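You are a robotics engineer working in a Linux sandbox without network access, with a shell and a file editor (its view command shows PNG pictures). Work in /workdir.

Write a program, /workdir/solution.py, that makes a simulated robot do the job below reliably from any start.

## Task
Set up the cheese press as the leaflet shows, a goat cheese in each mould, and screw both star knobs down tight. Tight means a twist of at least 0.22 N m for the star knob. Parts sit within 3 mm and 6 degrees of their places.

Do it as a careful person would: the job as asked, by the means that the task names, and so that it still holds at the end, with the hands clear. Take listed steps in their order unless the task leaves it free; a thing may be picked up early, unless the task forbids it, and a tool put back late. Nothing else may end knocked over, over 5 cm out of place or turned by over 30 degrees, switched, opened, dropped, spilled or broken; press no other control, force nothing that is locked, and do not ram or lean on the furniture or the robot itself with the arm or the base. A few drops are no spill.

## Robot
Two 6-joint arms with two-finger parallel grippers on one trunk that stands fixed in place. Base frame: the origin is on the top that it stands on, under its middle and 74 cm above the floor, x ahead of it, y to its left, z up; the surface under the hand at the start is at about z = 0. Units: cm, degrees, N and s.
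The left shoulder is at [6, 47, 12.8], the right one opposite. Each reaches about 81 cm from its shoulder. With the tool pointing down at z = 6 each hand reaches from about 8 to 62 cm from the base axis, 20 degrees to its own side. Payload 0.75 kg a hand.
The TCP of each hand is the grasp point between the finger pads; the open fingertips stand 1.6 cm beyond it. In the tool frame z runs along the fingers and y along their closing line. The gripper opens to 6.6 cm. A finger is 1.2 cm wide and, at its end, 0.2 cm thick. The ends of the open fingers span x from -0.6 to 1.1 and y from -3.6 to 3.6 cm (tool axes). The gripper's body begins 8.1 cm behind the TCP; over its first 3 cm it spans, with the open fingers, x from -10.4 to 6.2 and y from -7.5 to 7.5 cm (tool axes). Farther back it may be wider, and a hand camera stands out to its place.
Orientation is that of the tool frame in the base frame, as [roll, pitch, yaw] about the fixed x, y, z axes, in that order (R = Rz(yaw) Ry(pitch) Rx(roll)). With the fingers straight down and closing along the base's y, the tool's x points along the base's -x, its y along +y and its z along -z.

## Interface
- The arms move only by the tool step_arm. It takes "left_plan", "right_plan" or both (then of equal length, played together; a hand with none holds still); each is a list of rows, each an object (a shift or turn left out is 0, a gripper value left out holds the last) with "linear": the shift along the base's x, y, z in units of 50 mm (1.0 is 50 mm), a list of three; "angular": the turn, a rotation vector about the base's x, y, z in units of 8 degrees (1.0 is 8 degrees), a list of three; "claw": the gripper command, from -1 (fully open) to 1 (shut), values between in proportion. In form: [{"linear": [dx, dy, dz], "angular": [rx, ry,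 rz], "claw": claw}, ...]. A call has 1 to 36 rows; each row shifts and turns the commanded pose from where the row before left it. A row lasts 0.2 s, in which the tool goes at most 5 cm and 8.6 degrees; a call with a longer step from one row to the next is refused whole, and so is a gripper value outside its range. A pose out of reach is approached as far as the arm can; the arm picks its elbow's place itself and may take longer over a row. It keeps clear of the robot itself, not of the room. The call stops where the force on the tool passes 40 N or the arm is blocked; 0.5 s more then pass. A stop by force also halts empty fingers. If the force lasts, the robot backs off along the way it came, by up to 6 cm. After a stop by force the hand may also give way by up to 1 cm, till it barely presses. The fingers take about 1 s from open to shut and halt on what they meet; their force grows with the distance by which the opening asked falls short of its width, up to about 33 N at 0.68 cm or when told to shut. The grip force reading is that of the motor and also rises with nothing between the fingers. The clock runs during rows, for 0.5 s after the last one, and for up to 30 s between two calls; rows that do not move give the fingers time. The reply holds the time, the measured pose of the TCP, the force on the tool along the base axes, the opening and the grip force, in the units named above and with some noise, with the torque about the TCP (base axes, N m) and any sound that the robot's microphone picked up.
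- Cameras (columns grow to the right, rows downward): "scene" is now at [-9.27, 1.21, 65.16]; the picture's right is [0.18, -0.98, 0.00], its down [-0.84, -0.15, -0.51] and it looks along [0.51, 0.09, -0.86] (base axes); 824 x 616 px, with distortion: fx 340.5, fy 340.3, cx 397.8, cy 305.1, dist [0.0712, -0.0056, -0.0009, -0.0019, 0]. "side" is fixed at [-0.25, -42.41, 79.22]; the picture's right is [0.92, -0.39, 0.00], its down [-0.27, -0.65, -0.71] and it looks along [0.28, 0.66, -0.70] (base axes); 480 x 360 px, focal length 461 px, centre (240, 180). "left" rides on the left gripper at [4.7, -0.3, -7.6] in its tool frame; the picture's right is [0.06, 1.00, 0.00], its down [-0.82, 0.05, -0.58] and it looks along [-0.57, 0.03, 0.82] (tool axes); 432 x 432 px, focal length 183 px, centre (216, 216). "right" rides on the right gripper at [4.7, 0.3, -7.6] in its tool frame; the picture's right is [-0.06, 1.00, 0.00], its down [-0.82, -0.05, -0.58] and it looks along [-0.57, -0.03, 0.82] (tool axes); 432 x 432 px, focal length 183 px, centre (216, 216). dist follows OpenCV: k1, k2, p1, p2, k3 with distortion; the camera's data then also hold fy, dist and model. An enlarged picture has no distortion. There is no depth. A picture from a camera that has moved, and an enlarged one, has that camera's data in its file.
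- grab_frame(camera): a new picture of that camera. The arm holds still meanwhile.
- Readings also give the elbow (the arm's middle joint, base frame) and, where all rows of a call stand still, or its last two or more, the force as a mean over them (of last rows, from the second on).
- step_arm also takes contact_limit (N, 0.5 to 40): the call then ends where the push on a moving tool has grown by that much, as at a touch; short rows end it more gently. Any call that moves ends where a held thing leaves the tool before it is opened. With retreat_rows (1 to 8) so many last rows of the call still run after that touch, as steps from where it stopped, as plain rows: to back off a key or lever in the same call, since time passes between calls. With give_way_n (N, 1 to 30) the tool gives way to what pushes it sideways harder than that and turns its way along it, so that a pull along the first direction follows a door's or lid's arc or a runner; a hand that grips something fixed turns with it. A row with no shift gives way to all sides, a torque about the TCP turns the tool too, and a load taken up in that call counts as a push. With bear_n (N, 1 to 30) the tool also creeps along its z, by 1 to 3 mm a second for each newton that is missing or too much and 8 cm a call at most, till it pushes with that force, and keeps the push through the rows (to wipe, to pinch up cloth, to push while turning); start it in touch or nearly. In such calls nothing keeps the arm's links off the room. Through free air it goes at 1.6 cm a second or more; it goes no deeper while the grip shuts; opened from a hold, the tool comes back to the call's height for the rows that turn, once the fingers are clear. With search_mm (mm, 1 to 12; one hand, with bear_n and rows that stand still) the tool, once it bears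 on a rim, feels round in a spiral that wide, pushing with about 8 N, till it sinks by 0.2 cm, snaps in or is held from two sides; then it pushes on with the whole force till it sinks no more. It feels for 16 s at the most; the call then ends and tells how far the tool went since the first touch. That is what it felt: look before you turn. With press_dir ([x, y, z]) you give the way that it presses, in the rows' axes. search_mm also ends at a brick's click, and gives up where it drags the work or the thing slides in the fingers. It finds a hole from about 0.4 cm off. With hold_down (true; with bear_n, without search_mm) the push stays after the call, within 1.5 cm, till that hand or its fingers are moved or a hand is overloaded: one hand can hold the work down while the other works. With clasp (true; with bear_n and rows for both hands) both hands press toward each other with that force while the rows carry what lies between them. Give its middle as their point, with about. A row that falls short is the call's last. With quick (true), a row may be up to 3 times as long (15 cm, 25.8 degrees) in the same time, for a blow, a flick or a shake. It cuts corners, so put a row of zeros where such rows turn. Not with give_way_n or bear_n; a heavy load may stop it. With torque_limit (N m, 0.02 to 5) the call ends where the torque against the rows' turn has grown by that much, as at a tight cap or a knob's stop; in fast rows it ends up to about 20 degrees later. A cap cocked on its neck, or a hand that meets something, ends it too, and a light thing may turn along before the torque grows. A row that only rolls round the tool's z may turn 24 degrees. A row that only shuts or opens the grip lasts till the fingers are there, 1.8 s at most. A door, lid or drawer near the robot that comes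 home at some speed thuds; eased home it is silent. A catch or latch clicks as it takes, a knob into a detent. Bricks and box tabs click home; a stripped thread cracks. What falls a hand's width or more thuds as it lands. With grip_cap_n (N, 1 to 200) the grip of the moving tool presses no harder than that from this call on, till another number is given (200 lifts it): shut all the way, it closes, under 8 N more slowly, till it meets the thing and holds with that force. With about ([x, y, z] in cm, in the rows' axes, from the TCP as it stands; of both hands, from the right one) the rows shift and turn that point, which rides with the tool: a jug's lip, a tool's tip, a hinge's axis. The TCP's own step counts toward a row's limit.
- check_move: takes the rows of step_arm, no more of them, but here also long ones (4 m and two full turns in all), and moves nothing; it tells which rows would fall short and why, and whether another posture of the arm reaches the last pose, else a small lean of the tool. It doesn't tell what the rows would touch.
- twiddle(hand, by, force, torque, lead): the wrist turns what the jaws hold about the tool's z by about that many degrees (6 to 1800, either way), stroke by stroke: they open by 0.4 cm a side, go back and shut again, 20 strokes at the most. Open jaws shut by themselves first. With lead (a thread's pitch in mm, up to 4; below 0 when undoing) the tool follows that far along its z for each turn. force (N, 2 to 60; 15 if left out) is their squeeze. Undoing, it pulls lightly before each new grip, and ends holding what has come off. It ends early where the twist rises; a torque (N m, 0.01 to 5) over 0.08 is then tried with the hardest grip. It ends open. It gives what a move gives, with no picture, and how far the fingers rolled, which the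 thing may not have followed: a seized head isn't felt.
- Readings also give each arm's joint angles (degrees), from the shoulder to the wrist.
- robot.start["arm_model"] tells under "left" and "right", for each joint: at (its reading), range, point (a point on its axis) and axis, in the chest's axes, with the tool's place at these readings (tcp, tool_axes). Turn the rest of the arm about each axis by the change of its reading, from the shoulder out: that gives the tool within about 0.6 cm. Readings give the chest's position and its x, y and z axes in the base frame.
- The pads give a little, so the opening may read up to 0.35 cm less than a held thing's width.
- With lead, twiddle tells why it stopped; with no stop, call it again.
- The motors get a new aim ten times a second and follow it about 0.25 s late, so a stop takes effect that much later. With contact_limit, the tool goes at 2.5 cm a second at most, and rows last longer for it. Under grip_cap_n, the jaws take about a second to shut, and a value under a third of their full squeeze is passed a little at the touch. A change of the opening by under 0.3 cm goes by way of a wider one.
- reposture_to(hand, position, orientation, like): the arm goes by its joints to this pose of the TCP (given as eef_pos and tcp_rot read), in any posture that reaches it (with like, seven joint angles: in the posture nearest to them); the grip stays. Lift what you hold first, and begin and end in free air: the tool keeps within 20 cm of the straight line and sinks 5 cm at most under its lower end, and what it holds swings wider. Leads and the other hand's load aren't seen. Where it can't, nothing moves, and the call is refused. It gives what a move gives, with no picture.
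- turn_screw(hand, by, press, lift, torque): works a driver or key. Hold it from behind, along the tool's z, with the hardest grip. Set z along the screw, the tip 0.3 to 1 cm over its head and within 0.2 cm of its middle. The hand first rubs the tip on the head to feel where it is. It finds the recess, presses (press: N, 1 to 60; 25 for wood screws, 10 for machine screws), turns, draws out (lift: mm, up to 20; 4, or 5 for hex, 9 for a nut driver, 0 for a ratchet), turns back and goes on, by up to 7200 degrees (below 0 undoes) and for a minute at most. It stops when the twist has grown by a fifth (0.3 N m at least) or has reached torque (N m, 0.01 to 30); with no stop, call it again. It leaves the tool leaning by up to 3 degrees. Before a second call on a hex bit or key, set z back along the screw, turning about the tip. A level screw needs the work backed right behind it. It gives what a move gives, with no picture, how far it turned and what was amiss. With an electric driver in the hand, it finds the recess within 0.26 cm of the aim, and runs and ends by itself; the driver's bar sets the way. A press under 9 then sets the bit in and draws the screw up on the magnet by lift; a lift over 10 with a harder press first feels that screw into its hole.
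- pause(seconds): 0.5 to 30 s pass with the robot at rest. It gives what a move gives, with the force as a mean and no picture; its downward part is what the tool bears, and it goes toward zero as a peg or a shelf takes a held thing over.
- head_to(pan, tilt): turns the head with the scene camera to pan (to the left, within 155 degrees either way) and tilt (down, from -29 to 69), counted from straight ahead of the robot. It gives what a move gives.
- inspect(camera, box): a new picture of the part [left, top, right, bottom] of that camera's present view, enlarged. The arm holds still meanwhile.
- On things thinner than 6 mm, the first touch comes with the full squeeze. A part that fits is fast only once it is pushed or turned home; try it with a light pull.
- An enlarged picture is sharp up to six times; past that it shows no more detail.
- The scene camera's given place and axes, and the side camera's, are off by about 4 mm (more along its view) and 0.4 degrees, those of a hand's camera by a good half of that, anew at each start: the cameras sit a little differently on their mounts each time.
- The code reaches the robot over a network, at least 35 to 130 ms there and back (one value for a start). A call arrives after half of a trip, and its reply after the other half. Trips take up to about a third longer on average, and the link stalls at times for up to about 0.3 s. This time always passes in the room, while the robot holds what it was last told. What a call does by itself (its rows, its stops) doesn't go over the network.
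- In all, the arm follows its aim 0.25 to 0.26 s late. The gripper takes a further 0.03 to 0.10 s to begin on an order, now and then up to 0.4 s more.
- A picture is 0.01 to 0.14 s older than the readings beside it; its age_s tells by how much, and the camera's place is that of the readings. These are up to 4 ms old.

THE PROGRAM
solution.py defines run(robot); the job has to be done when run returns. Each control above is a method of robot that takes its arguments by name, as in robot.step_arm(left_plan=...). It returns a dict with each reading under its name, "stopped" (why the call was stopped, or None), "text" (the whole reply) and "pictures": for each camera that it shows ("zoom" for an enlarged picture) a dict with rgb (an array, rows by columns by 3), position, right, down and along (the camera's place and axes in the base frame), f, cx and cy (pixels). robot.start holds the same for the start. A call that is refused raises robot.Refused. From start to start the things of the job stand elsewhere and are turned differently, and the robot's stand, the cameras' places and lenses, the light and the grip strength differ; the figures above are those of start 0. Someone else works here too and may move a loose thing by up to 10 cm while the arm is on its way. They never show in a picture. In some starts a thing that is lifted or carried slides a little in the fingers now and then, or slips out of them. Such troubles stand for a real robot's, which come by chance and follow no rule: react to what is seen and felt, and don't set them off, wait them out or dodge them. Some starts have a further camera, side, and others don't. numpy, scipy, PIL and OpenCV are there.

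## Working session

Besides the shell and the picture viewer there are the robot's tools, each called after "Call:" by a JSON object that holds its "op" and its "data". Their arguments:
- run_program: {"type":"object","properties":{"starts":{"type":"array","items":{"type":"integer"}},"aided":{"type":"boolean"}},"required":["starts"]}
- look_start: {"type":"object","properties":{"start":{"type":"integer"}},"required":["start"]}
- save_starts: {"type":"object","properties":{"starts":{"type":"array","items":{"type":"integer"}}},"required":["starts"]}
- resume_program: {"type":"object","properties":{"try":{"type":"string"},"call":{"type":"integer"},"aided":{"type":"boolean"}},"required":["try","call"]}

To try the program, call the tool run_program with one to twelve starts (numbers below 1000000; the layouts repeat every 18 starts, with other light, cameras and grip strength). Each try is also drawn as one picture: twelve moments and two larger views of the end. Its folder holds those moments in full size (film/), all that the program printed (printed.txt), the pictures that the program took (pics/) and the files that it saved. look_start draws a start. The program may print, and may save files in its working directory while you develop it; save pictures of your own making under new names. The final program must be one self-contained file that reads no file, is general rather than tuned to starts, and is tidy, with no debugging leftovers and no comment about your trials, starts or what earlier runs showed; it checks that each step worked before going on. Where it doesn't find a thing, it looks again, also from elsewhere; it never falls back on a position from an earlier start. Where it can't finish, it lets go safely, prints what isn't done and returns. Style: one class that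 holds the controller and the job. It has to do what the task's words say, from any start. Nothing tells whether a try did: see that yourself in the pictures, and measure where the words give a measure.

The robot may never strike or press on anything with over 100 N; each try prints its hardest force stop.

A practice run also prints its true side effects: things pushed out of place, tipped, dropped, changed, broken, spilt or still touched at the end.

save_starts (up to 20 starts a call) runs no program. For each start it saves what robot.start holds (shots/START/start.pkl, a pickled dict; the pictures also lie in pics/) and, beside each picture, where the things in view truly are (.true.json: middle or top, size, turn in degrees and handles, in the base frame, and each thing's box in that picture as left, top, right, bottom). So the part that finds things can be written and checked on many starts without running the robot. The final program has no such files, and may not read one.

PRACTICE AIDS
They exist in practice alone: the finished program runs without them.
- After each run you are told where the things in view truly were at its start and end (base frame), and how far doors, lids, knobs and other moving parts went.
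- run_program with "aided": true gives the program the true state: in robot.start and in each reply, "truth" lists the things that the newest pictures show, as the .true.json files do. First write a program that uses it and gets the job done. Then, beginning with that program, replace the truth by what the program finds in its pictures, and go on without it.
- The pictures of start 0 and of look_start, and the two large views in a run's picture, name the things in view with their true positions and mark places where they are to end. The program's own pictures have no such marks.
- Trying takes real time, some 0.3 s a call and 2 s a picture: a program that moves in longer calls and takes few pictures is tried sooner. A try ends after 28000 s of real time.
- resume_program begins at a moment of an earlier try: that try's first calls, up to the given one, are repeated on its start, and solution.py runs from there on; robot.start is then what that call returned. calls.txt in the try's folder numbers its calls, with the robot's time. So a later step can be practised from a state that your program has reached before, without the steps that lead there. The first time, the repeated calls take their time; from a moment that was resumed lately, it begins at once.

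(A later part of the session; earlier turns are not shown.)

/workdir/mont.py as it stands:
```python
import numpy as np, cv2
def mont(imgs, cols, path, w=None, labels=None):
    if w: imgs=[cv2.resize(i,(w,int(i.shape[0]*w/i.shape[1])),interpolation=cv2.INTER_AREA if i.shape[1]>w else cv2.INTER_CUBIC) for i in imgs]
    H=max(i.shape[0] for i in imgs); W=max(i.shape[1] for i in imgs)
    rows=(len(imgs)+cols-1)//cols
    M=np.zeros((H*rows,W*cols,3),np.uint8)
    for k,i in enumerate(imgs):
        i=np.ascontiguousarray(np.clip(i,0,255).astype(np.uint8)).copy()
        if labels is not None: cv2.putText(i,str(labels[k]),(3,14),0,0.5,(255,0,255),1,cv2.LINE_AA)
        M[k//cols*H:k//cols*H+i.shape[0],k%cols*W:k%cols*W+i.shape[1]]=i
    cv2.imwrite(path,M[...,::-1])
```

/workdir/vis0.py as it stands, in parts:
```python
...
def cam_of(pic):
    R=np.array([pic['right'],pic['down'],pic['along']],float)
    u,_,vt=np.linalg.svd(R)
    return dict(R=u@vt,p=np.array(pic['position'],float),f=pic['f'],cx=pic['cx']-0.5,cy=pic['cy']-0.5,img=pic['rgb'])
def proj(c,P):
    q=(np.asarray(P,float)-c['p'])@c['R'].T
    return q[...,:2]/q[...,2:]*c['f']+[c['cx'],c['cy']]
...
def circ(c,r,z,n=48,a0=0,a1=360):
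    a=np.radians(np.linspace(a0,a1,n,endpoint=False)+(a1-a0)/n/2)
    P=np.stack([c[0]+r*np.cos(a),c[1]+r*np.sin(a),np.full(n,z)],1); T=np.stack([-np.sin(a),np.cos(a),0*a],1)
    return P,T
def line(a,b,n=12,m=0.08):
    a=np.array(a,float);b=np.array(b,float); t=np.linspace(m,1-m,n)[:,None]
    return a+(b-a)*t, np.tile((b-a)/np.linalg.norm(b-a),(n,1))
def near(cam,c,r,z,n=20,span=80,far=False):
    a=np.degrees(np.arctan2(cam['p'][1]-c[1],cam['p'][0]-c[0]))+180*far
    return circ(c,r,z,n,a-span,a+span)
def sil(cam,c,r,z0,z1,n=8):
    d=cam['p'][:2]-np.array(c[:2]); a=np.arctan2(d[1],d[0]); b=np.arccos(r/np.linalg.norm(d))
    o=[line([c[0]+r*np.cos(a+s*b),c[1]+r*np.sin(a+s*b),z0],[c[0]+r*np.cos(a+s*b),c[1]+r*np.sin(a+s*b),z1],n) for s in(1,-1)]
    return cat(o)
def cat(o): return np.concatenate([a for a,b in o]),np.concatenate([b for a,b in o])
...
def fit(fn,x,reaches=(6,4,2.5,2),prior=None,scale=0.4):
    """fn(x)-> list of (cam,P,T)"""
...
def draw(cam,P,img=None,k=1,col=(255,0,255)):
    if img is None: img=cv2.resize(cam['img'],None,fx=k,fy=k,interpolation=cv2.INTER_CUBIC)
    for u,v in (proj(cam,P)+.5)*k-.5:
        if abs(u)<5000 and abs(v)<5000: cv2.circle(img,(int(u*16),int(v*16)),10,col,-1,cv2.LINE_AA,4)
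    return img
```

View /workdir/pics/a.png

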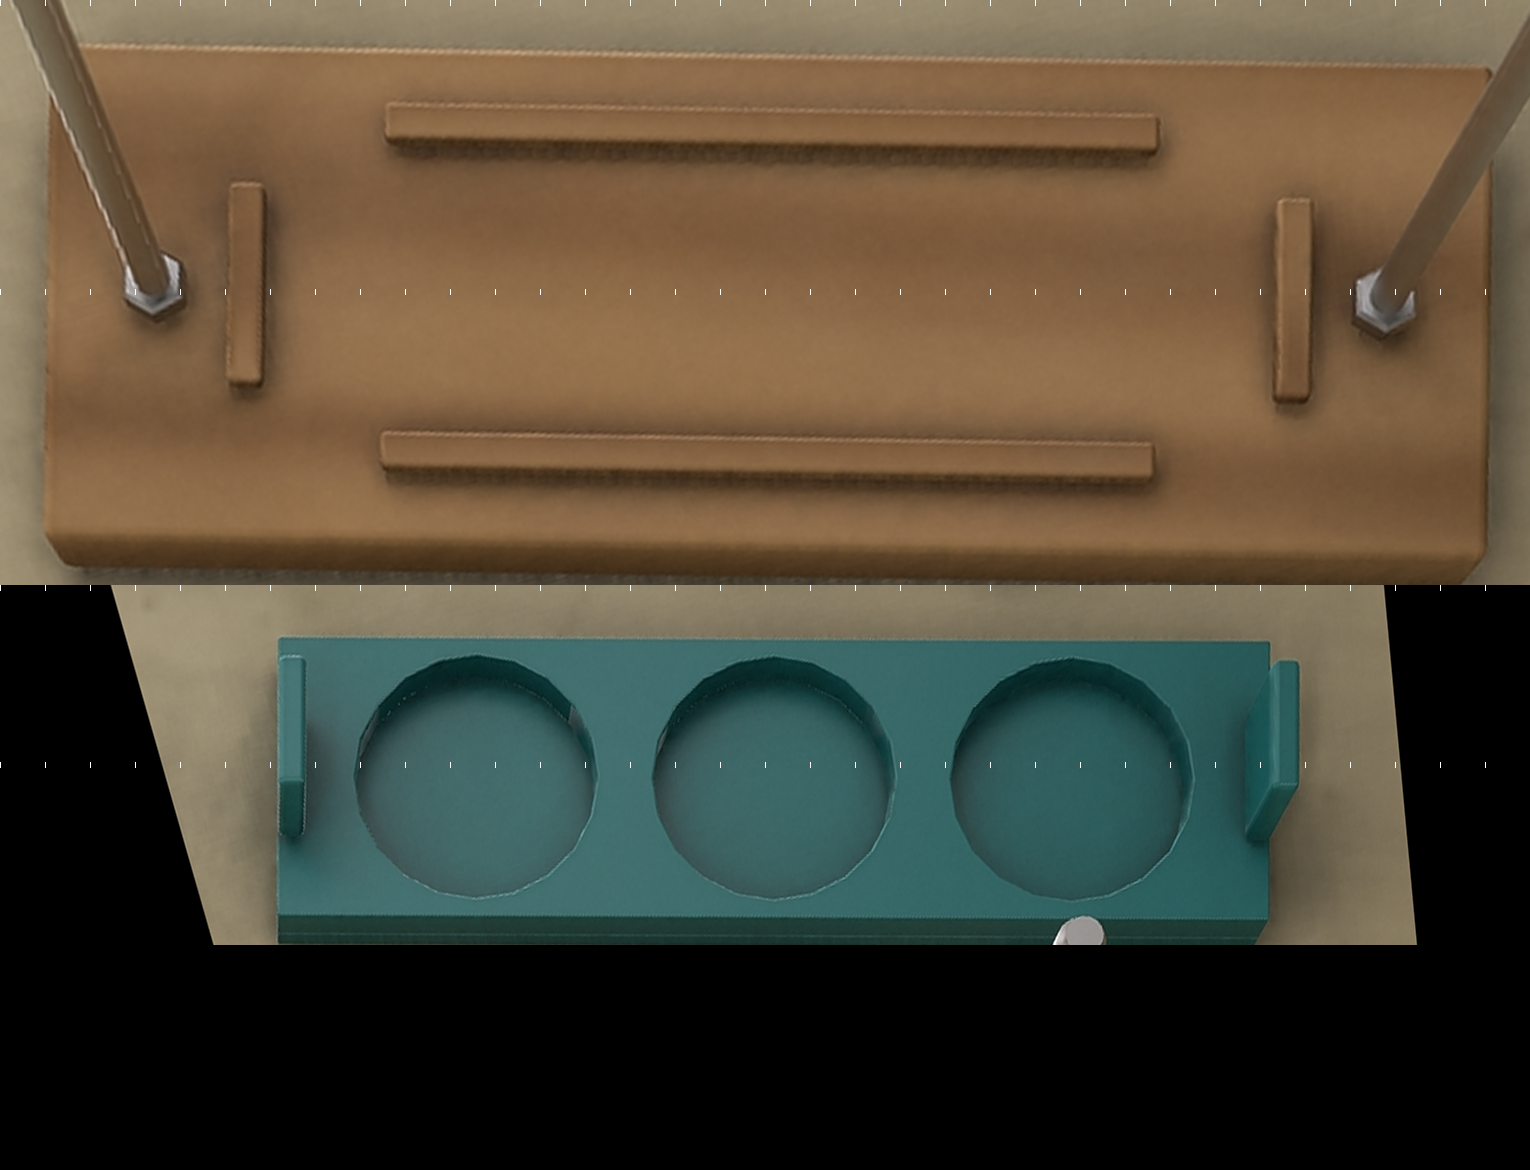

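```bash
cd /workdir; cat > meas.py <<'E'
import pickle,sys
from mont import *
from vis0 import *
L=pickle.load(open('runs/004_start2/log.pkl','rb'))['log']
C=[cam_of(l['pic']) for l in L[:8]]
import json
T=[t for t in json.load(open('shots/2/pics/000_scene.true.json'))['things']]
def tf(o,x,y,yaw,z=0):
    R=Rot.from_euler('z',yaw,degrees=True).as_matrix()
    return o[0]@R.T+[x,y,z],o[1]@R.T
def rect(l,w,z,n=(24,8)):
    return cat([line([-l,w,z],[l,w,z],n[0]),line([-l,-w,z],[l,-w,z],n[0]),line([-l,-w,z],[-l,w,z],n[1]),line([l,-w,z],[l,w,z],n[1])])
def model(cam,name,p,D):
    x,y,yaw=p; c=(x,y)
    if name=='cheese mould': return cat([near(cam,c,2.6,5.6,24,80,True),circ(c,D['mi'],5.6),sil(cam,c,2.6,0.3,5.6)])
    if name=='goat cheese': return cat([near(cam,c,2.15,D['ct'],24,80,True),near(cam,c,2.15,D['cb'],24,70),sil(cam,c,D['cr'],1.4,4.8)])
    if name=='follower': return cat([near(cam,c,2.2,D['fb'],24,70),near(cam,c,2.2,D['ft'],24,80,True),near(cam,c,D['fs'],D['fh'],10,80,True),sil(cam,c,D['fs'],1.5,3.8)])
    if name=='spring collar': return cat([near(cam,c,1.4,0.8,24,80,True),near(cam,c,1.4,D['kb'],24,70),circ(c,D['ki'],0.8,24)])
    if name=='spring': return cat([near(cam,c,D['sr'],D['st'],12,80,True),sil(cam,c,D['sr'],0.2,3.4,20)])
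    if name=='drain plate': return tf(cat([line([-11,3.1,D['ph']],[11,3.1,D['ph']],30),line([-11,-3.1,D['ph']],[11,-3.1,D['ph']],30),line([-11,-3.1,D['pb']],[11,-3.1,D['pb']],30)]+[circ((k*D['ps'],0),D['pr'],D['ph']) for k in(-1,0,1)]),x,y,yaw)
    if name=='press bar': return tf(cat([line([-15.5,1.7,1.6],[15.5,1.7,1.6],30),line([-15.5,-1.7,1.6],[15.5,-1.7,1.6],30),line([15.5,-1.7,1.6],[15.5,1.7,1.6],8),line([-15.5,-1.7,1.6],[-15.5,1.7,1.6],8)]+[circ((k*D['hs'],0),D['hr'],1.6,24) for k in(-1,1)]),x,y,yaw)
    if name=='press base':
        o=[tf(cat([line([-16,5.5,D['bh']],[16,5.5,D['bh']],30),line([-16,-5.5,D['bb']],[16,-5.5,D['bb']],30),line([-D['bl'],-5.5,D['bh']],[-D['bl'],5.5,D['bh']]),line([D['bl'],-5.5,D['bh']],[D['bl'],5.5,D['bh']])]),x,y,yaw)]
        for k in(-1,1):
            c=(x+k*D['rs']*np.cos(np.radians(yaw)),y+k*D['rs']*np.sin(np.radians(yaw)))
            o+=[sil(cam,c,D['rr'],3,15,20),sil(cam,c,D['rt'],16,18.3,8),circ(c,D['rc'],18.7,16)]
        return cat(o)
D0=dict(mi=2.35,ct=4.9,cb=1.3,cr=2.15,fb=0.05,ft=0.75,fs=0.8,fh=3.9,kb=0.0,ki=0.47,sr=0.95,st=3.5,ph=1.0,pb=0,ps=6.6,pr=2.68,hs=13.6,hr=0.47,bh=1.95,bb=0.1,bl=16,rs=13.6,rr=0.4,rt=0.42,rc=0.35)
K=list(D0)
def moved(c,e):
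    c2=dict(c); c2['R']=c['R']@Rot.from_rotvec(e[3:],degrees=True).as_matrix().T; c2['p']=c['p']+e[:3]; return c2
for c in C: c['sm']=cv2.GaussianBlur(c['img'].astype(np.float32),(0,0),0.7)
P0=np.array([[t['centre'][0],t['centre'][1],t['yaw']] for t in T])
def inview(c,t):
    uv=proj(c,t['centre']); m=150 if t['size'][0]>10 else -20; return -m<uv[0]<824+m and -m<uv[1]<613+m
if __name__=='__main__':
  def mk(use,P,D,e):
    out=[]
    for i in use:
        c=moved(C[i],e); out.append((c,*cat([model(c,t['name'],p,D) for t,p in zip(T,P) if inview(C[i],t) or t['size'][0]>10])))
    return out
  e,r=fit(lambda e:mk([0,1,2],P0,D0,e),np.zeros(6),(14,10,6,4),prior=np.array([.4]*6)/3); print(e,np.median(abs(r)))
  n=len(T)
  def fn(x): return mk(range(8),x[6:6+3*n].reshape(n,3),dict(zip(K,x[6+3*n:])),x[:6])
  x,r=fit(fn,np.r_[e,P0.ravel(),[D0[k] for k in K]],(5,3,2),prior=np.r_[[.4]*6,[.03,.03,.4]*n,[.3]*len(K)])
  print(x[:6].round(3),np.median(abs(r))); print(dict(zip(K,x[6+3*n:].round(3).tolist()))); print((x[6:6+3*n].reshape(n,3)-P0).round(2).tolist())
  pickle.dump((x[:6],x[6:6+3*n].reshape(n,3),dict(zip(K,x[6+3*n:]))),open('meas.pkl','wb'))
  o=fn(x); mont([draw(o[i][0],o[i][1]) for i in (3,5,6,7)],2,'pics/a.png')
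E
time python3 meas.py
```

```text
[-0.22605408  0.32937948 -0.30587947 -0.20952475 -0.45916251  0.15930469] 0.5713833630667018
[ 0.143 -0.002  0.051 -0.094 -0.118  0.324] 0.15117722188531166
{'mi': 2.414, 'ct': 4.833, 'cb': 1.312, 'cr': 2.137, 'fb': 0.15, 'ft': 0.802, 'fs': 0.864, 'fh': 4.034, 'kb': 0.165, 'ki': 0.466, 'sr': 0.882, 'st': 3.416, 'ph': 0.828, 'pb': -0.252, 'ps': 6.641, 'pr': 2.683, 'hs': 13.534, 'hr': 0.498, 'bh': 2.048, 'bb': 0.382, 'bl': 16.061, 'rs': 13.546, 'rr': 0.393, 'rt': 0.4, 'rc': 0.303}
[[0.02, -0.09, -0.47], [0.19, -0.1, 0.12], [-0.07, 0.03, 0.0], [0.02, 0.04, 0.0], [-0.03, 0.01, 0.0], [-0.0, -0.02, 0.0], [0.03, 0.01, 0.0], [-0.05, 0.02, 0.0], [0.05, 0.01, 0.0], [0.05, 0.07, 0.0], [-0.02, 0.02, 0.0], [0.02, -0.08, 0.23], [-0.0, -0.12, 0.0], [-0.05, -0.13, 0.0], [0.0, -0.07, 0.0], [-0.04, -0.1, 0.0]]
real	0m31.607s
user	0m35.951s
sys	0m0.200s
```

View /workdir/pics/a.png

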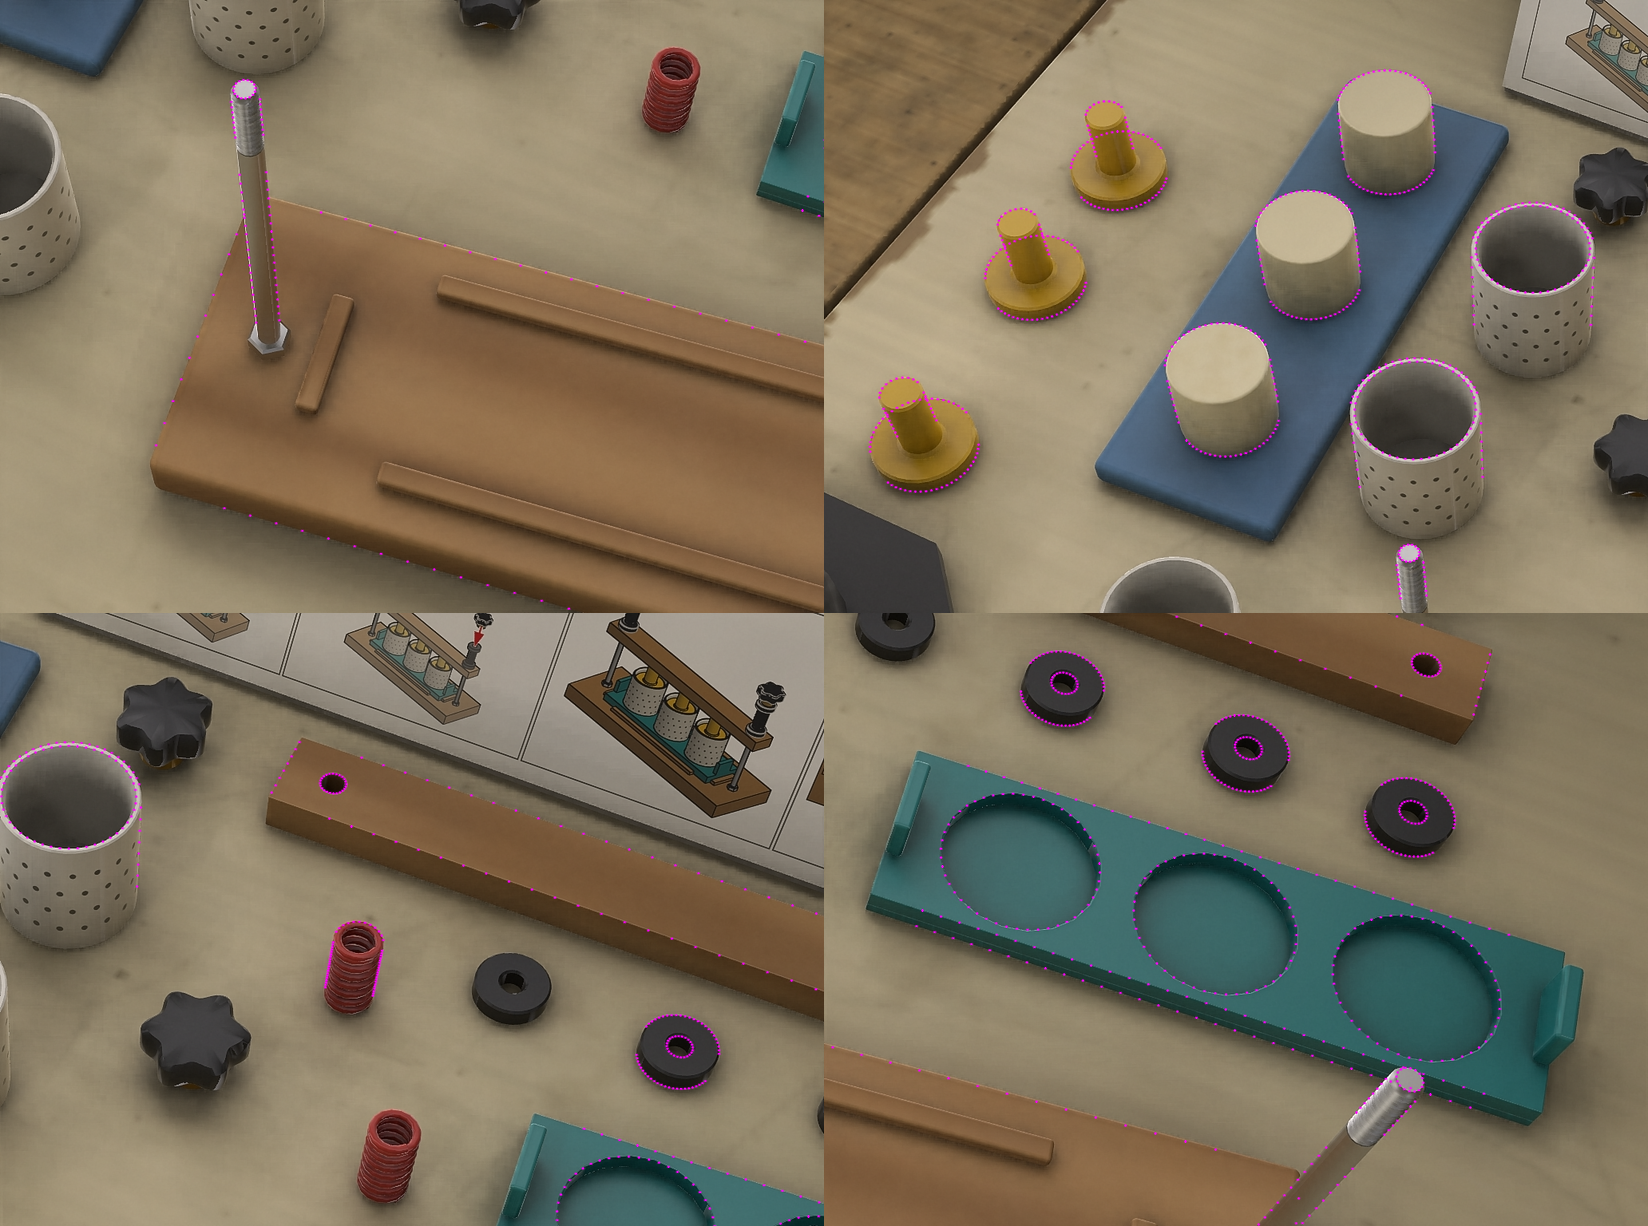

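```bash
cd /workdir
cat > pnp.py <<'E'
import pickle,sys
from mont import *
from vis0 import *
import meas
from meas import model,T,moved
e0,P,D=pickle.load(open('meas.pkl','rb'))
P=meas.P0.copy(); P[0,2]-=0.47; P[1,2]+=.12; P[11,2]+=.23
D.update(ph=1.0,pb=0,ps=6.6,pr=2.67,hs=13.5,rs=13.5,bl=16,bh=1.95,bb=.15,ct=4.9,kb=.05,mi=2.4,fs=.85,fh=3.95,ft=.75,fb=.05)
def world(c): return cat([model(c,t['name'],p,D) for t,p in zip(T,P)])
def fingermask(L,h):
    ims=np.array([l['pic']['rgb'].mean(2) for l in L if l['cam']==h]); 
    return cv2.dilate((np.percentile(ims,90,axis=0)<75).astype(np.uint8),np.ones((7,7)))
out={}
for run in ('004_start2','004_start20'):
  L=pickle.load(open(f'runs/{run}/log.pkl','rb'))['log']; ims=[]; out[run]=[]
  for h in('left','right'):
    fm=fingermask(L,h); last=None
    for i,l in enumerate(L):
        if l['cam']!=h: continue
        c=cam_of(l['pic']); c['sm']=cv2.GaussianBlur(c['img'].astype(np.float32),(0,0),0.7)
        gx=cv2.Sobel(c['sm'],cv2.CV_32F,1,0); gy=cv2.Sobel(c['sm'],cv2.CV_32F,0,1)
        W,Tn=world(c); W=W[::2];Tn=Tn[::2]
        def score(e):
            c2=moved(c,e); uv=proj(c2,W); t=proj(c2,W+Tn*1e-3)-uv; t/=np.linalg.norm(t,axis=1,keepdims=True)
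            ok=(uv>2).all(1)&(uv<429).all(1)&((W-c2['p'])@c2['R'][2]>1); u=np.rint(uv[ok]).astype(int); t=t[ok]
            g=np.linalg.norm(gx[u[:,1],u[:,0]]*t[:,1:]-gy[u[:,1],u[:,0]]*t[:,:1],axis=1)-np.linalg.norm(gx[u[:,1],u[:,0]]*t[:,:1]+gy[u[:,1],u[:,0]]*t[:,1:],axis=1)
            return (np.clip(g,-100,100)*(1-fm[u[:,1],u[:,0]])).sum()
        rng=np.random.default_rng(0); best=None
        starts=[]
        from scipy.optimize import differential_evolution
        b=[(-1.5,1.5)]*3+[(-7,7)]*3
        if last is not None:
            Rt=Rot.from_euler('xyz',l['read'][h+'_tcp_rot'],degrees=True)
            x0=np.r_[Rt.apply(last[:3]),Rt.apply(last[3:])]; x0=np.clip(x0,[-1.4]*3+[-6.9]*3,[1.4]*3+[6.9]*3)
        else: x0=None
        o=differential_evolution(lambda e:-score(e),b,popsize=12,maxiter=60,seed=1,polish=False,x0=x0)
        def fn(e):
            c2=moved(c,e); return [(c2,W2,T2)]
        c2=moved(c,o.x); W2,T2=world(c2); uv=np.clip(np.rint(proj(c2,W2)).astype(int),0,431); k=fm[uv[:,1],uv[:,0]]==0; W2=W2[k];T2=T2[k]
        e,r=fit(fn,o.x,(4,2.5,1.5,1.5))
        Rt=Rot.from_euler('xyz',l['read'][h+'_tcp_rot'],degrees=True); last=np.r_[Rt.inv().apply(e[:3]),Rt.inv().apply(e[3:])]
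        print(run,i,h,np.round(l['read'][h+'_joint angles']).astype(int)[[0,1,3,4,5,6]],e.round(2),round(np.median(abs(r)),2),len(r))
        out[run].append(dict(h=h,i=i,e=e,med=np.median(abs(r)),read=l['read'],cam={k:c[k] for k in('R','p')}))
pickle.dump(out,open('pnp.pkl','wb'))
E
time python3 pnp.py | sed 's/004_start//; s/  */ /g'
```

```text
2 8 left [ 27 -17 105 0 92 27] [-0.46 -0.48 -0.23 2.94 -3.29 0.57] 0.28 693
2 9 left [ 19 -12 120 0 72 18] [-0.57 -0.32 -0.24 3.13 -3.04 -0.62] 0.31 426
2 10 left [ 18 -12 120 0 71 -22] [-0.48 -0.11 -0.02 3.29 -2.95 -0.78] 0.3 560
2 11 left [ 18 -11 120 0 72 58] [-0.39 -0.52 -0.31 3. -2.69 -0.87] 0.28 404
2 12 left [ 30 -4 96 1 88 -50] [-0.51 -0.25 0.2 3.01 -3.94 0.21] 0.36 1071
2 13 left [45 20 79 0 81 -1] [-0.66 -0.42 -0.27 1.63 -4.01 -0.28] 0.32 324
2 14 left [45 20 79 -1 81 46] [-0.77 -0.73 -0.44 1.59 -4.08 -0.29] 0.32 559
2 15 left [53 37 52 0 91 23] [-0.92 -0.8 -0.39 1.52 -4.2 0.43] 0.22 489
2 16 left [ 55 50 17 0 113 15] [-1.06 -0.99 -0.32 1.21 -3.99 1.9 ] 0.27 620
2 17 left [ 61 20 59 0 102 11] [-1.03 -0.64 -0.36 0.68 -4.5 1.1 ] 0.32 782
2 18 left [63 -9 97 0 92 3] [-0.66 -0.49 -0.35 0.56 -4.54 0.51] 0.37 1003
2 20 left [ 63 -9 97 1 92 -27] [-0.53 -0.41 -0.14 0.65 -4.63 0.61] 0.39 790
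2 21 left [64 -9 98 0 92 43] [-0.73 -0.74 -0.68 0.56 -4.68 0.57] 0.37 1002
2 22 left [64 -9 98 0 91 83] [-0.59 -0.94 -0.51 0.41 -4.37 0.41] 0.33 1083
2 23 left [73 17 65 1 99 -7] [-0.66 -0.13 -0.19 -0.37 -4.14 0.49] 0.25 513
2 24 left [73 18 65 -1 99 32] [-1.22 -0.72 -0.72 -0.09 -4.83 0.83] 0.33 784
2 25 left [73 18 65 -1 98 73] [-0.98 -0.94 -0.56 -0.36 -4.29 0.86] 0.28 944
2 26 left [ 75 44 15 1 120 34] [-1.34 -0.71 -0.44 -0.38 -3.62 2.29] 0.26 625
2 27 left [ 75 45 15 1 120 30] [-1.33 -0.76 -0.47 -0.27 -3.6 2.32] 0.27 622
2 28 left [ 75 46 12 1 122 34] [-1.34 -0.73 -0.46 -0.38 -3.56 2.31] 0.25 609
2 29 left [73 18 65 0 98 -7] [-0.69 -0.19 -0.19 -0.3 -4.17 0.41] 0.23 503
2 30 left [73 17 84 0 79 -8] [-0.66 -0.26 -0.26 -0.16 -4.31 -0.63] 0.3 348
2 31 left [73 16 66 0 98 -7] [-0.64 -0.23 -0.17 -0.29 -4.1 0.55] 0.26 556
2 32 left [ 48 -23 108 -1 95 17] [-0.5 -0.52 -0.3 1.65 -4.2 0.77] 0.36 891
2 33 left [ 8 -30 131 0 79 8] [-0.52 -0.28 -0.15 4.17 -2.28 -0.14] 0.28 374
2 34 left [ 8 -28 104 0 104 8] [-0.6 -0.55 -0.19 4.04 -2.51 1.53] 0.28 646
2 35 right [ 54 44 18 0 118 54] [-0.47 0.24 -1.82 -4.39 -0.89 3.51] 0.24 582
2 36 right [53 38 51 0 92 53] [-0.27 0.11 -0.66 -2.58 -2.84 4.74] 0.25 477
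2 37 right [52 38 52 1 92 12] [-0.2 0.05 -0.69 -2.87 -2.54 4.76] 0.25 536
2 38 right [ 52 38 50 2 93 -28] [ 0.08 0.21 -0.44 -2.92 -2.2 4.74] 0.31 1162
2 39 right [ 55 53 19 1 107 -16] [-0.23 0.11 -1.5 -4.59 -1.03 3.88] 0.3 948
2 40 right [ 55 55 15 1 109 -16] [-0.28 0.07 -0.51 -2.44 -2.58 3.73] 0.29 946
2 41 right [ 56 55 15 1 109 -15] [-0.25 0.07 -0.69 -2.79 -2.3 3.76] 0.25 942
2 42 right [ 56 54 16 1 109 -14] [-0.22 0.09 -0.65 -2.77 -2.25 3.79] 0.29 961
2 43 right [ 68 52 12 0 117 -8] [-0.37 0.03 -0.31 -0.96 -3.38 3.63] 0.29 1206
2 44 right [ 70 50 14 0 116 0] [-0.31 0.16 -1.25 -3.23 -2.36 3.62] 0.26 1210
2 45 right [ 71 51 12 -1 118 13] [-0.3 0.07 -0.99 -2.38 -2.66 3.59] 0.28 1097
2 46 right [73 13 69 -2 99 73] [-0.18 0.24 -0.88 -2.7 -2.75 4.29] 0.35 636
2 47 right [72 13 71 1 97 27] [-0.04 0.12 -0.86 -2.48 -2.95 4.56] 0.33 1021
2 49 right [ 71 12 72 1 96 -18] [ 0.07 0.18 -0.78 -2.29 -3.09 4.61] 0.32 1312
2 50 right [ 72 12 72 1 97 -54] [ 0.1 0.34 -0.57 -2.37 -2.94 4.52] 0.33 828
2 51 right [56 -5 93 -1 92 -4] [ 0.01 0. -0.7 -2.9 -2.67 4.77] 0.33 1129
20 8 left [ 26 -17 106 0 92 26] [-0.39 -0.46 -0.15 3.04 -2.96 0.86] 0.27 681
20 9 left [ 18 -12 119 0 72 18] [-0.48 -0.36 -0.09 3.1 -2.66 -0.38] 0.3 417
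20 10 left [ 18 -11 120 0 72 -21] [-0.47 -0.25 0.14 3.52 -2.86 -0.42] 0.29 521
20 11 left [ 19 -11 120 0 72 58] [-0.31 -0.49 -0.17 2.84 -2.61 -0.5 ] 0.29 414
20 12 left [ 30 -4 96 0 89 -49] [-0.47 -0.35 0.35 3.24 -3.74 0.5 ] 0.29 1073
20 13 left [45 20 80 0 81 0] [-0.69 -0.42 -0.11 1.85 -3.84 -0.36] 0.3 341
20 14 left [45 20 80 -1 81 46] [-0.67 -0.79 -0.32 1.66 -3.88 -0.11] 0.29 571
20 15 left [50 35 55 0 90 25] [-0.8 -0.95 -0.25 1.83 -3.91 0.71] 0.15 441
20 16 left [50 35 55 0 90 25] [-0.77 -0.94 -0.24 1.81 -3.83 0.64] 0.15 441
20 17 left [50 35 55 0 91 24] [-0.76 -0.97 -0.24 1.87 -3.88 0.64] 0.13 428
20 18 left [54 27 66 0 88 21] [-0.9 -0.75 -0.32 1.37 -4.37 0.45] 0.22 501
20 20 left [54 27 67 0 88 21] [-0.92 -0.76 -0.32 1.4 -4.4 0.45] 0.22 503
20 21 left [54 27 67 0 88 21] [-0.91 -0.75 -0.31 1.38 -4.39 0.46] 0.22 500
20 22 left [54 27 67 0 88 21] [-0.92 -0.76 -0.32 1.41 -4.38 0.47] 0.23 499
20 23 left [54 27 67 0 88 21] [-0.88 -0.78 -0.3 1.39 -4.35 0.47] 0.22 500
20 24 left [54 27 67 0 88 21] [-0.87 -0.77 -0.3 1.37 -4.31 0.46] 0.23 503
20 25 left [54 26 67 0 88 21] [-0.89 -0.77 -0.31 1.38 -4.37 0.45] 0.23 504
20 26 left [54 26 67 0 88 21] [-0.9 -0.78 -0.31 1.39 -4.39 0.45] 0.21 502
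20 27 left [54 26 67 0 88 21] [-0.88 -0.75 -0.3 1.35 -4.35 0.44] 0.21 498
20 28 left [54 26 67 0 88 21] [-0.91 -0.78 -0.31 1.38 -4.34 0.43] 0.19 501
20 29 left [54 26 67 0 88 21] [-0.92 -0.78 -0.3 1.38 -4.33 0.44] 0.21 499
20 30 left [54 26 67 0 88 21] [-0.93 -0.78 -0.31 1.39 -4.38 0.43] 0.2 503
20 31 left [54 26 67 0 88 21] [-0.95 -0.78 -0.32 1.39 -4.42 0.43] 0.21 499
20 32 left [54 26 67 0 88 21] [-0.93 -0.78 -0.31 1.38 -4.37 0.43] 0.21 499
20 33 left [ 8 -31 128 1 81 6] [-0.37 -0.29 -0.04 3.88 -2.18 0.3 ] 0.32 483
20 34 left [ 8 -28 104 0 105 8] [-0.39 -0.51 -0.06 3.92 -2.04 1.8 ] 0.24 635
20 35 right [ 55 39 28 0 112 54] [-0.36 0.3 -0.57 -2.78 -1.98 4.18] 0.24 594
20 36 right [53 37 52 0 91 53] [-0.22 0.14 -0.58 -3.1 -2.14 5.13] 0.24 472
20 37 right [52 37 52 1 92 12] [-0.08 0.12 -0.41 -3.12 -2.18 5.11] 0.23 505
20 38 right [ 52 37 51 1 92 -28] [ 0.08 0.32 -0.4 -3.33 -2.18 5.13] 0.33 1152
20 39 right [ 55 53 19 1 106 -16] [-0.19 0.21 -1.11 -4.78 -1.12 4.35] 0.31 937
20 40 right [ 55 54 17 1 108 -16] [-0.24 0.23 -0.36 -3.18 -2.39 4.18] 0.3 914
20 41 right [ 56 56 14 0 110 -14] [-0.33 0.15 -0.41 -3.17 -2.43 4.14] 0.29 913
20 42 right [ 56 56 13 0 110 -14] [-0.33 0.18 -0.41 -3.17 -2.45 4.18] 0.3 910
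20 43 right [ 70 49 16 0 115 -8] [-0.39 0.22 -0.66 -2.69 -2.84 4.01] 0.28 1218
20 44 right [ 71 50 13 0 117 1] [-0.41 0.19 -0.74 -2.72 -2.89 3.94] 0.31 1224
20 45 right [ 72 50 13 0 118 14] [-0.33 0.18 -0.8 -2.69 -2.67 3.97] 0.33 1097
20 46 right [73 14 69 -2 99 72] [-0.12 0.3 -0.62 -2.82 -2.46 4.83] 0.32 637
20 47 right [72 12 72 1 96 27] [-0.08 0.23 -0.66 -2.77 -3.03 4.9 ] 0.34 1020
20 49 right [ 71 12 72 1 97 -18] [ 0.04 0.2 -0.58 -2.54 -3.24 4.9 ] 0.34 1280
20 50 right [ 71 12 72 1 96 -53] [-0.05 0.4 -0.33 -2.56 -3.35 4.75] 0.33 873
20 51 right [56 -5 93 -1 92 -5] [-0.05 0.11 -0.44 -3.23 -2.74 5.38] 0.32 1121/workdir/vis0.py:33: RuntimeWarning: invalid value encountered in arccos
  d=cam['p'][:2]-np.array(c[:2]); a=np.arctan2(d[1],d[0]); b=np.arccos(r/np.linalg.norm(d))
/workdir/pnp.py:39: RuntimeWarning: invalid value encountered in cast
  c2=moved(c,o.x); W2,T2=world(c2); uv=np.clip(np.rint(proj(c2,W2)).astype(int),0,431); k=fm[uv[:,1],uv[:,0]]==0; W2=W2[k];T2=T2[k]

real	2m12.074s
user	2m11.673s
sys	0m0.429s
```

```bash
cd /workdir; cat > kin.py <<'E'
import pickle,numpy as np
from scipy.spatial.transform import Rotation as Rot
from scipy.optimize import least_squares
np.set_printoptions(precision=2,suppress=True,linewidth=170)
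J=[0,1,3,4,5,6]
def fk(m,q):
    R=np.eye(3); t=np.array([0,0,12.81]); ax=[];pt=[]
    for k,j in enumerate(J):
        a=np.array(m['axis'][j]); a=a/np.linalg.norm(a); p=np.array(m['point'][j])
        ax.append(R@a); pt.append(R@p+t)
        Q=Rot.from_rotvec(a*np.radians(q[k]-m['at'][j])).as_matrix()
        t=t+R@(p-Q@p); R=R@Q
    return R@np.array(m['tool_axes']).T, R@np.array(m['tcp'])+t, np.array(ax),np.array(pt)
if __name__=='__main__':
  O=pickle.load(open('pnp.pkl','rb'))
  for run,Lg in O.items():
    st=pickle.load(open(f'runs/{run}/log.pkl','rb'))['start']
    for h in('left','right'):
        m=st['arm_model'][h]; S=[l for l in Lg if l['h']==h]
        if run.endswith('20') and h=='left': S=S[:8]+S[10:11]+S[-2:]
        for l in S:
            l['q']=np.array(l['read'][h+'_joint angles'])[J]; l['fk']=fk(m,l['q'])
        print(run,h,'fk err',np.abs([l['fk'][1]-l['read'][h+'_eef_pos'] for l in S]).max(0))
        def res(x,show=False):
            r=[]
            for l in S:
                R0,p0,ax,pt=l['fk']
                g=np.array([0,0,-1.]); 
                tau=lambda k,c:np.cross(c-pt[k],g)@ax[k]/30
                dq=x[:6].copy()
                dq[1]+=x[12]*(tau(1,pt[2])*1+tau(1,pt[4])); dq[2]+=x[13]*tau(2,pt[4])
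                R1,p1,_,_=fk(m,l['q']+dq)
                Q=R1@R0.T; pc=p1+Q@(l['cam']['p']-p0)+R1@x[6:9]; Qc=Rot.from_rotvec(R1@x[9:12],degrees=True)*Rot.from_matrix(Q)
                d=np.r_[(l['cam']['p']+l['e'][:3]-pc)*10,(Rot.from_rotvec(l['e'][3:],degrees=True)*Qc.inv()).as_rotvec(degrees=True)*4]
                r.append(d)
                if show: print(l['i'],l['q'].round().astype(int),d[:3].round(1),(d[3:]/4),l['read'][h+'_contact_force'])
            return np.r_[np.ravel(r),x[6:9]/.25*.5,x[9:12]/.25*.5,x[12:]*.3,x[:6]*.1]
        o=least_squares(res,np.zeros(14),loss='soft_l1'); print(o.x[:6],o.x[6:12],o.x[12:]); 
        if not run.endswith('20') or h=='right': res(o.x,True)
E
python3 kin.py | sed 's/  */ /g'
```

```text
004_start2 left fk err [0.06 0.04 0.05]
[ 1.81 -0.26 1.31 -3.96 -2.56 2.32] [ 0.5 -0.28 -0.46 -0.26 0.03 0.04] [ 0.15 -0.26]
8 [ 27 -17 105 0 92 27] [-2.2 0.1 0.9] [-0.03 0.03 0.1 ] [6.1, -3.2, 4.6]
9 [ 19 -12 120 0 72 18] [-1.6 0.3 0.3] [-0.03 -0.26 0.2 ] [0.5, -1.2, 3.2]
10 [ 18 -12 120 0 71 -22] [-0.4 -1.2 0.2] [ 0.14 -0.01 0.13] [-1.6, -0.1, 0.9]
11 [ 18 -11 120 0 72 58] [-2.2 1.2 0.5] [-0.12 -0.06 0.05] [-5.1, 2.2, -2.5]
12 [ 30 -4 96 1 88 -50] [-2.3 -3.3 0.9] [ 0.36 -0.25 0.03] [-4.9, 3.9, -5.2]
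13 [45 20 79 0 81 -1] [ 1.5 0.1 -0. ] [-0.16 0.03 0.03] [-6.7, 6.8, -1.5]
14 [45 20 79 -1 81 46] [0.1 1.5 0.2] [-0.22 -0.25 0.03] [3.5, -2.8, 2.6]
15 [53 37 52 0 91 23] [1.4 0.2 0.8] [ 0.09 -0.05 0.02] [-9.5, 11.3, -4.0]
16 [ 55 50 17 0 113 15] [0.7 0.5 1.1] [ 0.09 -0.03 -0.01] [-5.7, 8.6, -3.0]
17 [ 61 20 59 0 102 11] [-0.9 -0.7 -0.2] [-0.03 -0.16 -0.01] [7.1, -12.5, 6.3]
18 [63 -9 97 0 92 3] [-1.2 -4. -1.2] [ 0.21 -0.07 -0. ] [3.4, -7.9, 4.2]
20 [ 63 -9 97 1 92 -27] [-1.8 -5.7 -1. ] [ 0.39 -0.12 0.1 ] [1.1, -1.8, 2.3]
21 [64 -9 98 0 92 43] [-1.4 -2.6 -2.9] [ 0.14 -0.33 0.15] [-0.9, 1.9, 0.4]
22 [64 -9 98 0 91 83] [-2.2 -1.2 -1.4] [-0.01 -0.21 -0.01] [-1.3, 0.9, 0.2]
23 [73 17 65 1 99 -7] [2.3 0.1 0.4] [-0.1 0.33 -0.41] [-3.1, 10.0, -5.2]
24 [73 18 65 -1 99 32] [-1.7 -2. -2.9] [ 0.1 -0.46 -0.02] [-1.8, 6.4, -5.2]
25 [73 18 65 -1 98 73] [-0.5 -0.1 -1. ] [-0.16 -0.1 0.02] [3.9, -14.5, 4.5]
26 [ 75 44 15 1 120 34] [ 0.5 1.9 -0.1] [-0.08 0.18 -0.12] [-1.4, 7.4, -2.6]
27 [ 75 45 15 1 120 30] [ 0.8 1. -0.5] [ 0.03 0.22 -0.08] [-1.7, 2.7, -0.7]
28 [ 75 46 12 1 122 34] [ 0.8 1.8 -0.3] [-0.05 0.17 -0.2 ] [-0.4, 1.0, 1.6]
29 [73 18 65 0 98 -7] [ 2. -0.6 0.4] [-0.02 0.32 -0.44] [3.3, -14.0, 4.6]
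30 [73 17 84 0 79 -8] [ 1.6 -3.3 -0.4] [ 0.17 0.07 -0.22] [3.4, -10.4, 0.6]
31 [73 16 66 0 98 -7] [ 2.3 -1. 0.6] [ 0.03 0.32 -0.36] [-1.5, 7.3, -4.4]
32 [ 48 -23 108 -1 95 17] [-1.7 -2.8 -0.2] [0.15 0.01 0.08] [4.0, -4.8, 3.2]
33 [ 8 -30 131 0 79 8] [-2.3 -1.7 0.8] [0.39 0.02 0.26] [1.9, 0.6, 3.6]
34 [ 8 -28 104 0 104 8] [-5. -2.4 0.4] [ 0.25 -0.17 0.22] [-4.6, 1.5, -5.8]
004_start2 right fk err [0.05 0.04 0.04]
[ 1.15 1.96 9.34 -3.33 0.31 -3.72] [ 0.1 0.21 0.15 0.36 -0.06 -0.03] [-0.51 -9.57]
35 [ 54 44 18 0 118 54] [-1.2 -0.3 -5.7] [-0.78 0.42 0.11] [-5.3, -7.7, -3.4]
36 [53 38 51 0 92 53] [0.7 0.6 1.6] [ 0.43 -0.65 -0.1 ] [11.0, 14.5, 1.9]
37 [52 38 52 1 92 12] [-0. 0.2 -0.4] [-0.06 -0.18 -0.13] [1.4, 1.9, -4.8]
38 [ 52 38 50 2 93 -28] [1.3 1. 0.5] [-0.35 0.29 -0.02] [0.0, 0.3, -2.7]
39 [ 55 53 19 1 107 -16] [ 0.4 0.3 -8.4] [-1.81 1.28 -0.05] [-6.7, -9.4, -2.4]
40 [ 55 55 15 1 109 -16] [ 0.2 -0.3 1.8] [ 0.41 -0.28 -0.04] [-5.5, -7.5, -1.7]
41 [ 56 55 15 1 109 -15] [ 0.6 -0.3 0.2] [ 0.08 -0.02 -0. ] [-0.1, -0.3, 0.7]
42 [ 56 54 16 1 109 -14] [ 0.8 -0.1 0.3] [ 0.02 0.09 -0.03] [0.5, -1.6, -1.0]
43 [ 68 52 12 0 117 -8] [-0.3 -0.7 5.6] [ 1.73 -0.89 0.21] [0.1, 1.2, -2.3]
44 [ 70 50 14 0 116 0] [ 0.2 0.8 -3.1] [-0.46 0.17 0.17] [2.1, 4.4, -2.3]
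45 [ 71 51 12 -1 118 13] [ 0.8 -0.1 0.1] [ 0.45 -0.17 0.2 ] [1.4, 3.9, -2.5]
46 [73 13 69 -2 99 73] [-0.4 0.9 1.7] [-0.04 -0.01 -0.12] [4.1, 11.0, 5.4]
47 [72 13 71 1 97 27] [-0.4 0.1 0.1] [-0.13 0.06 -0.02] [3.5, 13.3, 5.3]
49 [ 71 12 72 1 96 -18] [-0.8 -0.2 -1.3] [-0.22 -0.02 0.03] [0.5, 3.3, -0.5]
50 [ 72 12 72 1 97 -54] [-0.9 0.3 -0.2] [-0.48 -0.01 -0.06] [-0.8, -1.5, -2.6]
51 [56 -5 93 -1 92 -4] [-3.8 -1.2 -0.5] [ 0.39 -0.48 -0. ] [4.7, 8.5, 4.6]
004_start20 left fk err [0.02 0.03 0.04]
[ 1.89 -0.94 2.22 -4.15 -2.51 2.76] [ 0.29 -0.31 -0.56 -0.17 0.37 0.02] [ 0.32 -0.87]
004_start20 right fk err [0.06 0.03 0.09]
[ 1.22 1.56 3.14 -3.57 0.41 -4.11] [ 0.02 0.28 0. 0.27 0.32 -0.03] [-0.31 -3.45]
35 [ 55 39 28 0 112 54] [-1.1 -0.1 2.8] [ 0.45 -0.29 0.23] [-8.3, -12.9, -7.4]
36 [53 37 52 0 91 53] [0.5 0.2 1.6] [ 0.09 -0.25 -0.16] [8.5, 9.9, 2.8]
37 [52 37 52 1 92 12] [ 0.8 -0.1 1.4] [ 0.14 -0.02 -0.21] [4.1, 5.0, -1.4]
38 [ 52 37 51 1 92 -28] [ 1.7 1. -0.4] [-0.13 0.27 -0.14] [-4.9, -4.7, -4.3]
39 [ 55 53 19 1 106 -16] [ 1.1 0.1 -6.4] [-1.67 1.27 -0.02] [-7.2, -10.4, -4.3]
40 [ 55 54 17 1 108 -16] [0.8 0.1 1.1] [-0.02 0.02 -0.05] [-7.1, -8.2, -1.9]
41 [ 56 56 14 0 110 -14] [ 0.1 -0.7 0.8] [-0. -0.07 0.03] [-1.7, -1.3, 0.7]
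42 [ 56 56 13 0 110 -14] [ 0.1 -0.5 0.8] [-0.01 -0.08 0.09] [0.9, 1.0, 0.4]
43 [ 70 49 16 0 115 -8] [-0.3 0.2 -0.9] [-0.04 -0.05 0.16] [1.0, 2.8, 0.5]
44 [ 71 50 13 0 117 1] [-0.2 -0. -1.2] [-0.04 -0.18 0.2 ] [0.8, 3.5, -1.7]
45 [ 72 50 13 0 118 14] [ 0.7 -0.1 -1.3] [-0.06 -0.07 0.23] [1.1, 3.5, -1.6]
46 [73 14 69 -2 99 72] [-0.5 1. 1.9] [-0.23 0.12 -0.01] [4.4, 12.5, 5.2]
47 [72 12 72 1 96 27] [-1. 0.4 -0.1] [-0.19 -0.09 -0.11] [3.1, 10.6, 3.7]
49 [ 71 12 72 1 97 -18] [-0.6 -0.6 -1.7] [-0.07 -0.02 -0.11] [1.7, 3.9, 0.1]
50 [ 71 12 72 1 96 -53] [-1.5 0.6 -0.4] [-0.25 0. -0.26] [-1.5, -5.2, -4.1]
51 [56 -5 93 -1 92 -5] [-4.1 -0.5 -0.7] [ 0.4 -0.54 0.18] [4.5, 7.0, 4.1]
```

```bash
cd /workdir
cat > solution.py <<'E'
import numpy as np, time, os, pickle
from scipy.spatial.transform import Rotation as Rot
def run(robot):
    log=[]
    st={'r':robot.start,'n':0}
    def pose(h):
        r=st['r']; return np.array(r[h+'_eef_pos']), Rot.from_euler('xyz',r[h+'_tcp_rot'],degrees=True)
    def rows(h,p,R):
        p0,R0=pose(h); d=np.array(p)-p0; w=(R*R0.inv()).as_rotvec(degrees=True)
        n=int(max(1,np.ceil(np.linalg.norm(d)/3.5),np.ceil(np.linalg.norm(w)/8)))
        return [{'linear':(d/5/n).tolist(),'angular':(w/8/n).tolist()}]*n
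    def go(h,p,yaw,tx=0,ty=0):
        R=Rot.from_euler('xyz',[tx,ty,0],degrees=True)*Rot.from_euler('xyz',[180,0,180+yaw],degrees=True)
        st['r']=robot.step_arm(**{h+'_plan':rows(h,p,R)})
        if st['r']['stopped']: print(st['r']['stopped'])
    def shot(cam,box,tag=''):
        r=robot.inspect(camera=cam,box=box) if box else robot.grab_frame(camera=cam)
        pic=dict(list(r['pictures'].values())[0]); pic.pop('rgb'); st['n']+=1
        log.append(dict(n=st['n'],tag=tag,cam=cam,box=box,pic=pic,read={k:v for k,v in st['r'].items() if k not in('pictures','truth','text')},truth=r.get('truth')))
    def px(pic,P):
        q=np.array([pic['right'],pic['down'],pic['along']])@(np.array(P)-pic['position']); return q[:2]/q[2]*pic['f']+[pic['cx'],pic['cy']]
    def zoom(P,k,tag):
        u,v=px(log[0]['pic'],P); w=412/k; h=308/k
        u=np.clip(u,w,824-w); v=np.clip(v,h,616-h)
        shot('scene',[int(u-w),int(v-h),int(u+w),int(v+h)],tag)
    go('right',[32,-40,28],0); go('left',[30,49,28],0)
    st['r']=robot.head_to(pan=12,tilt=56)
    shot('scene',None,'full'); zoom([27,12,3],2,'wide'); zoom([28,31,3],3,'l'); zoom([28,-3,3],3,'r')
    F=[0,0,432,432]
    for h,P in (('left',[([28,38,18],0),([26,42,13],-40),([33,28,16],20),([38,15,12],-45),([38,6,12],-50),([19,5,24],-85),([20,19,25],-70),([20,19,25],0)]),
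                ('right',[([34,-8,20],40),([38,-3,12],50),([20,-7,25],70),([20,-7,25],20),([19,5,24],80)])):
        for p,y in P:
            go(h,p,y); shot(h,F,'a')
            if y in(-50,50,70,-70): shot(h,F,'a2')
            st['r']=robot.pause(seconds=1.5); shot(h,F,'b')
            if y in(-70,70):
                zoom(np.add(p,[0,0,8]),4,'hand')
                for d in ([0,0,1],[0,0,-1],[1,0,0],[-1,0,0],[0,1,0],[0,-1,0],[-1,0,0],[0,-1,0],[0,0,1]):
                    st['r']=robot.step_arm(**{h+'_plan':[{'linear':(np.array(d)/10).tolist()}]*2}); shot(h,F,'step')
                shot(h,[130,60,302,232],'z')
        if h=='left':
            go(h,[28,10,24],0); zoom([28,10,33],4,'hand'); go(h,[28,10,24],-90); zoom([28,10,33],4,'hand')
            go(h,[30,49,28],0)
    pickle.dump(dict(log=log,start={k:v for k,v in robot.start.items() if k!='pictures'}),open('log.pkl','wb'))
    print('\n'*1500)
E
```

```text
(no output)
```

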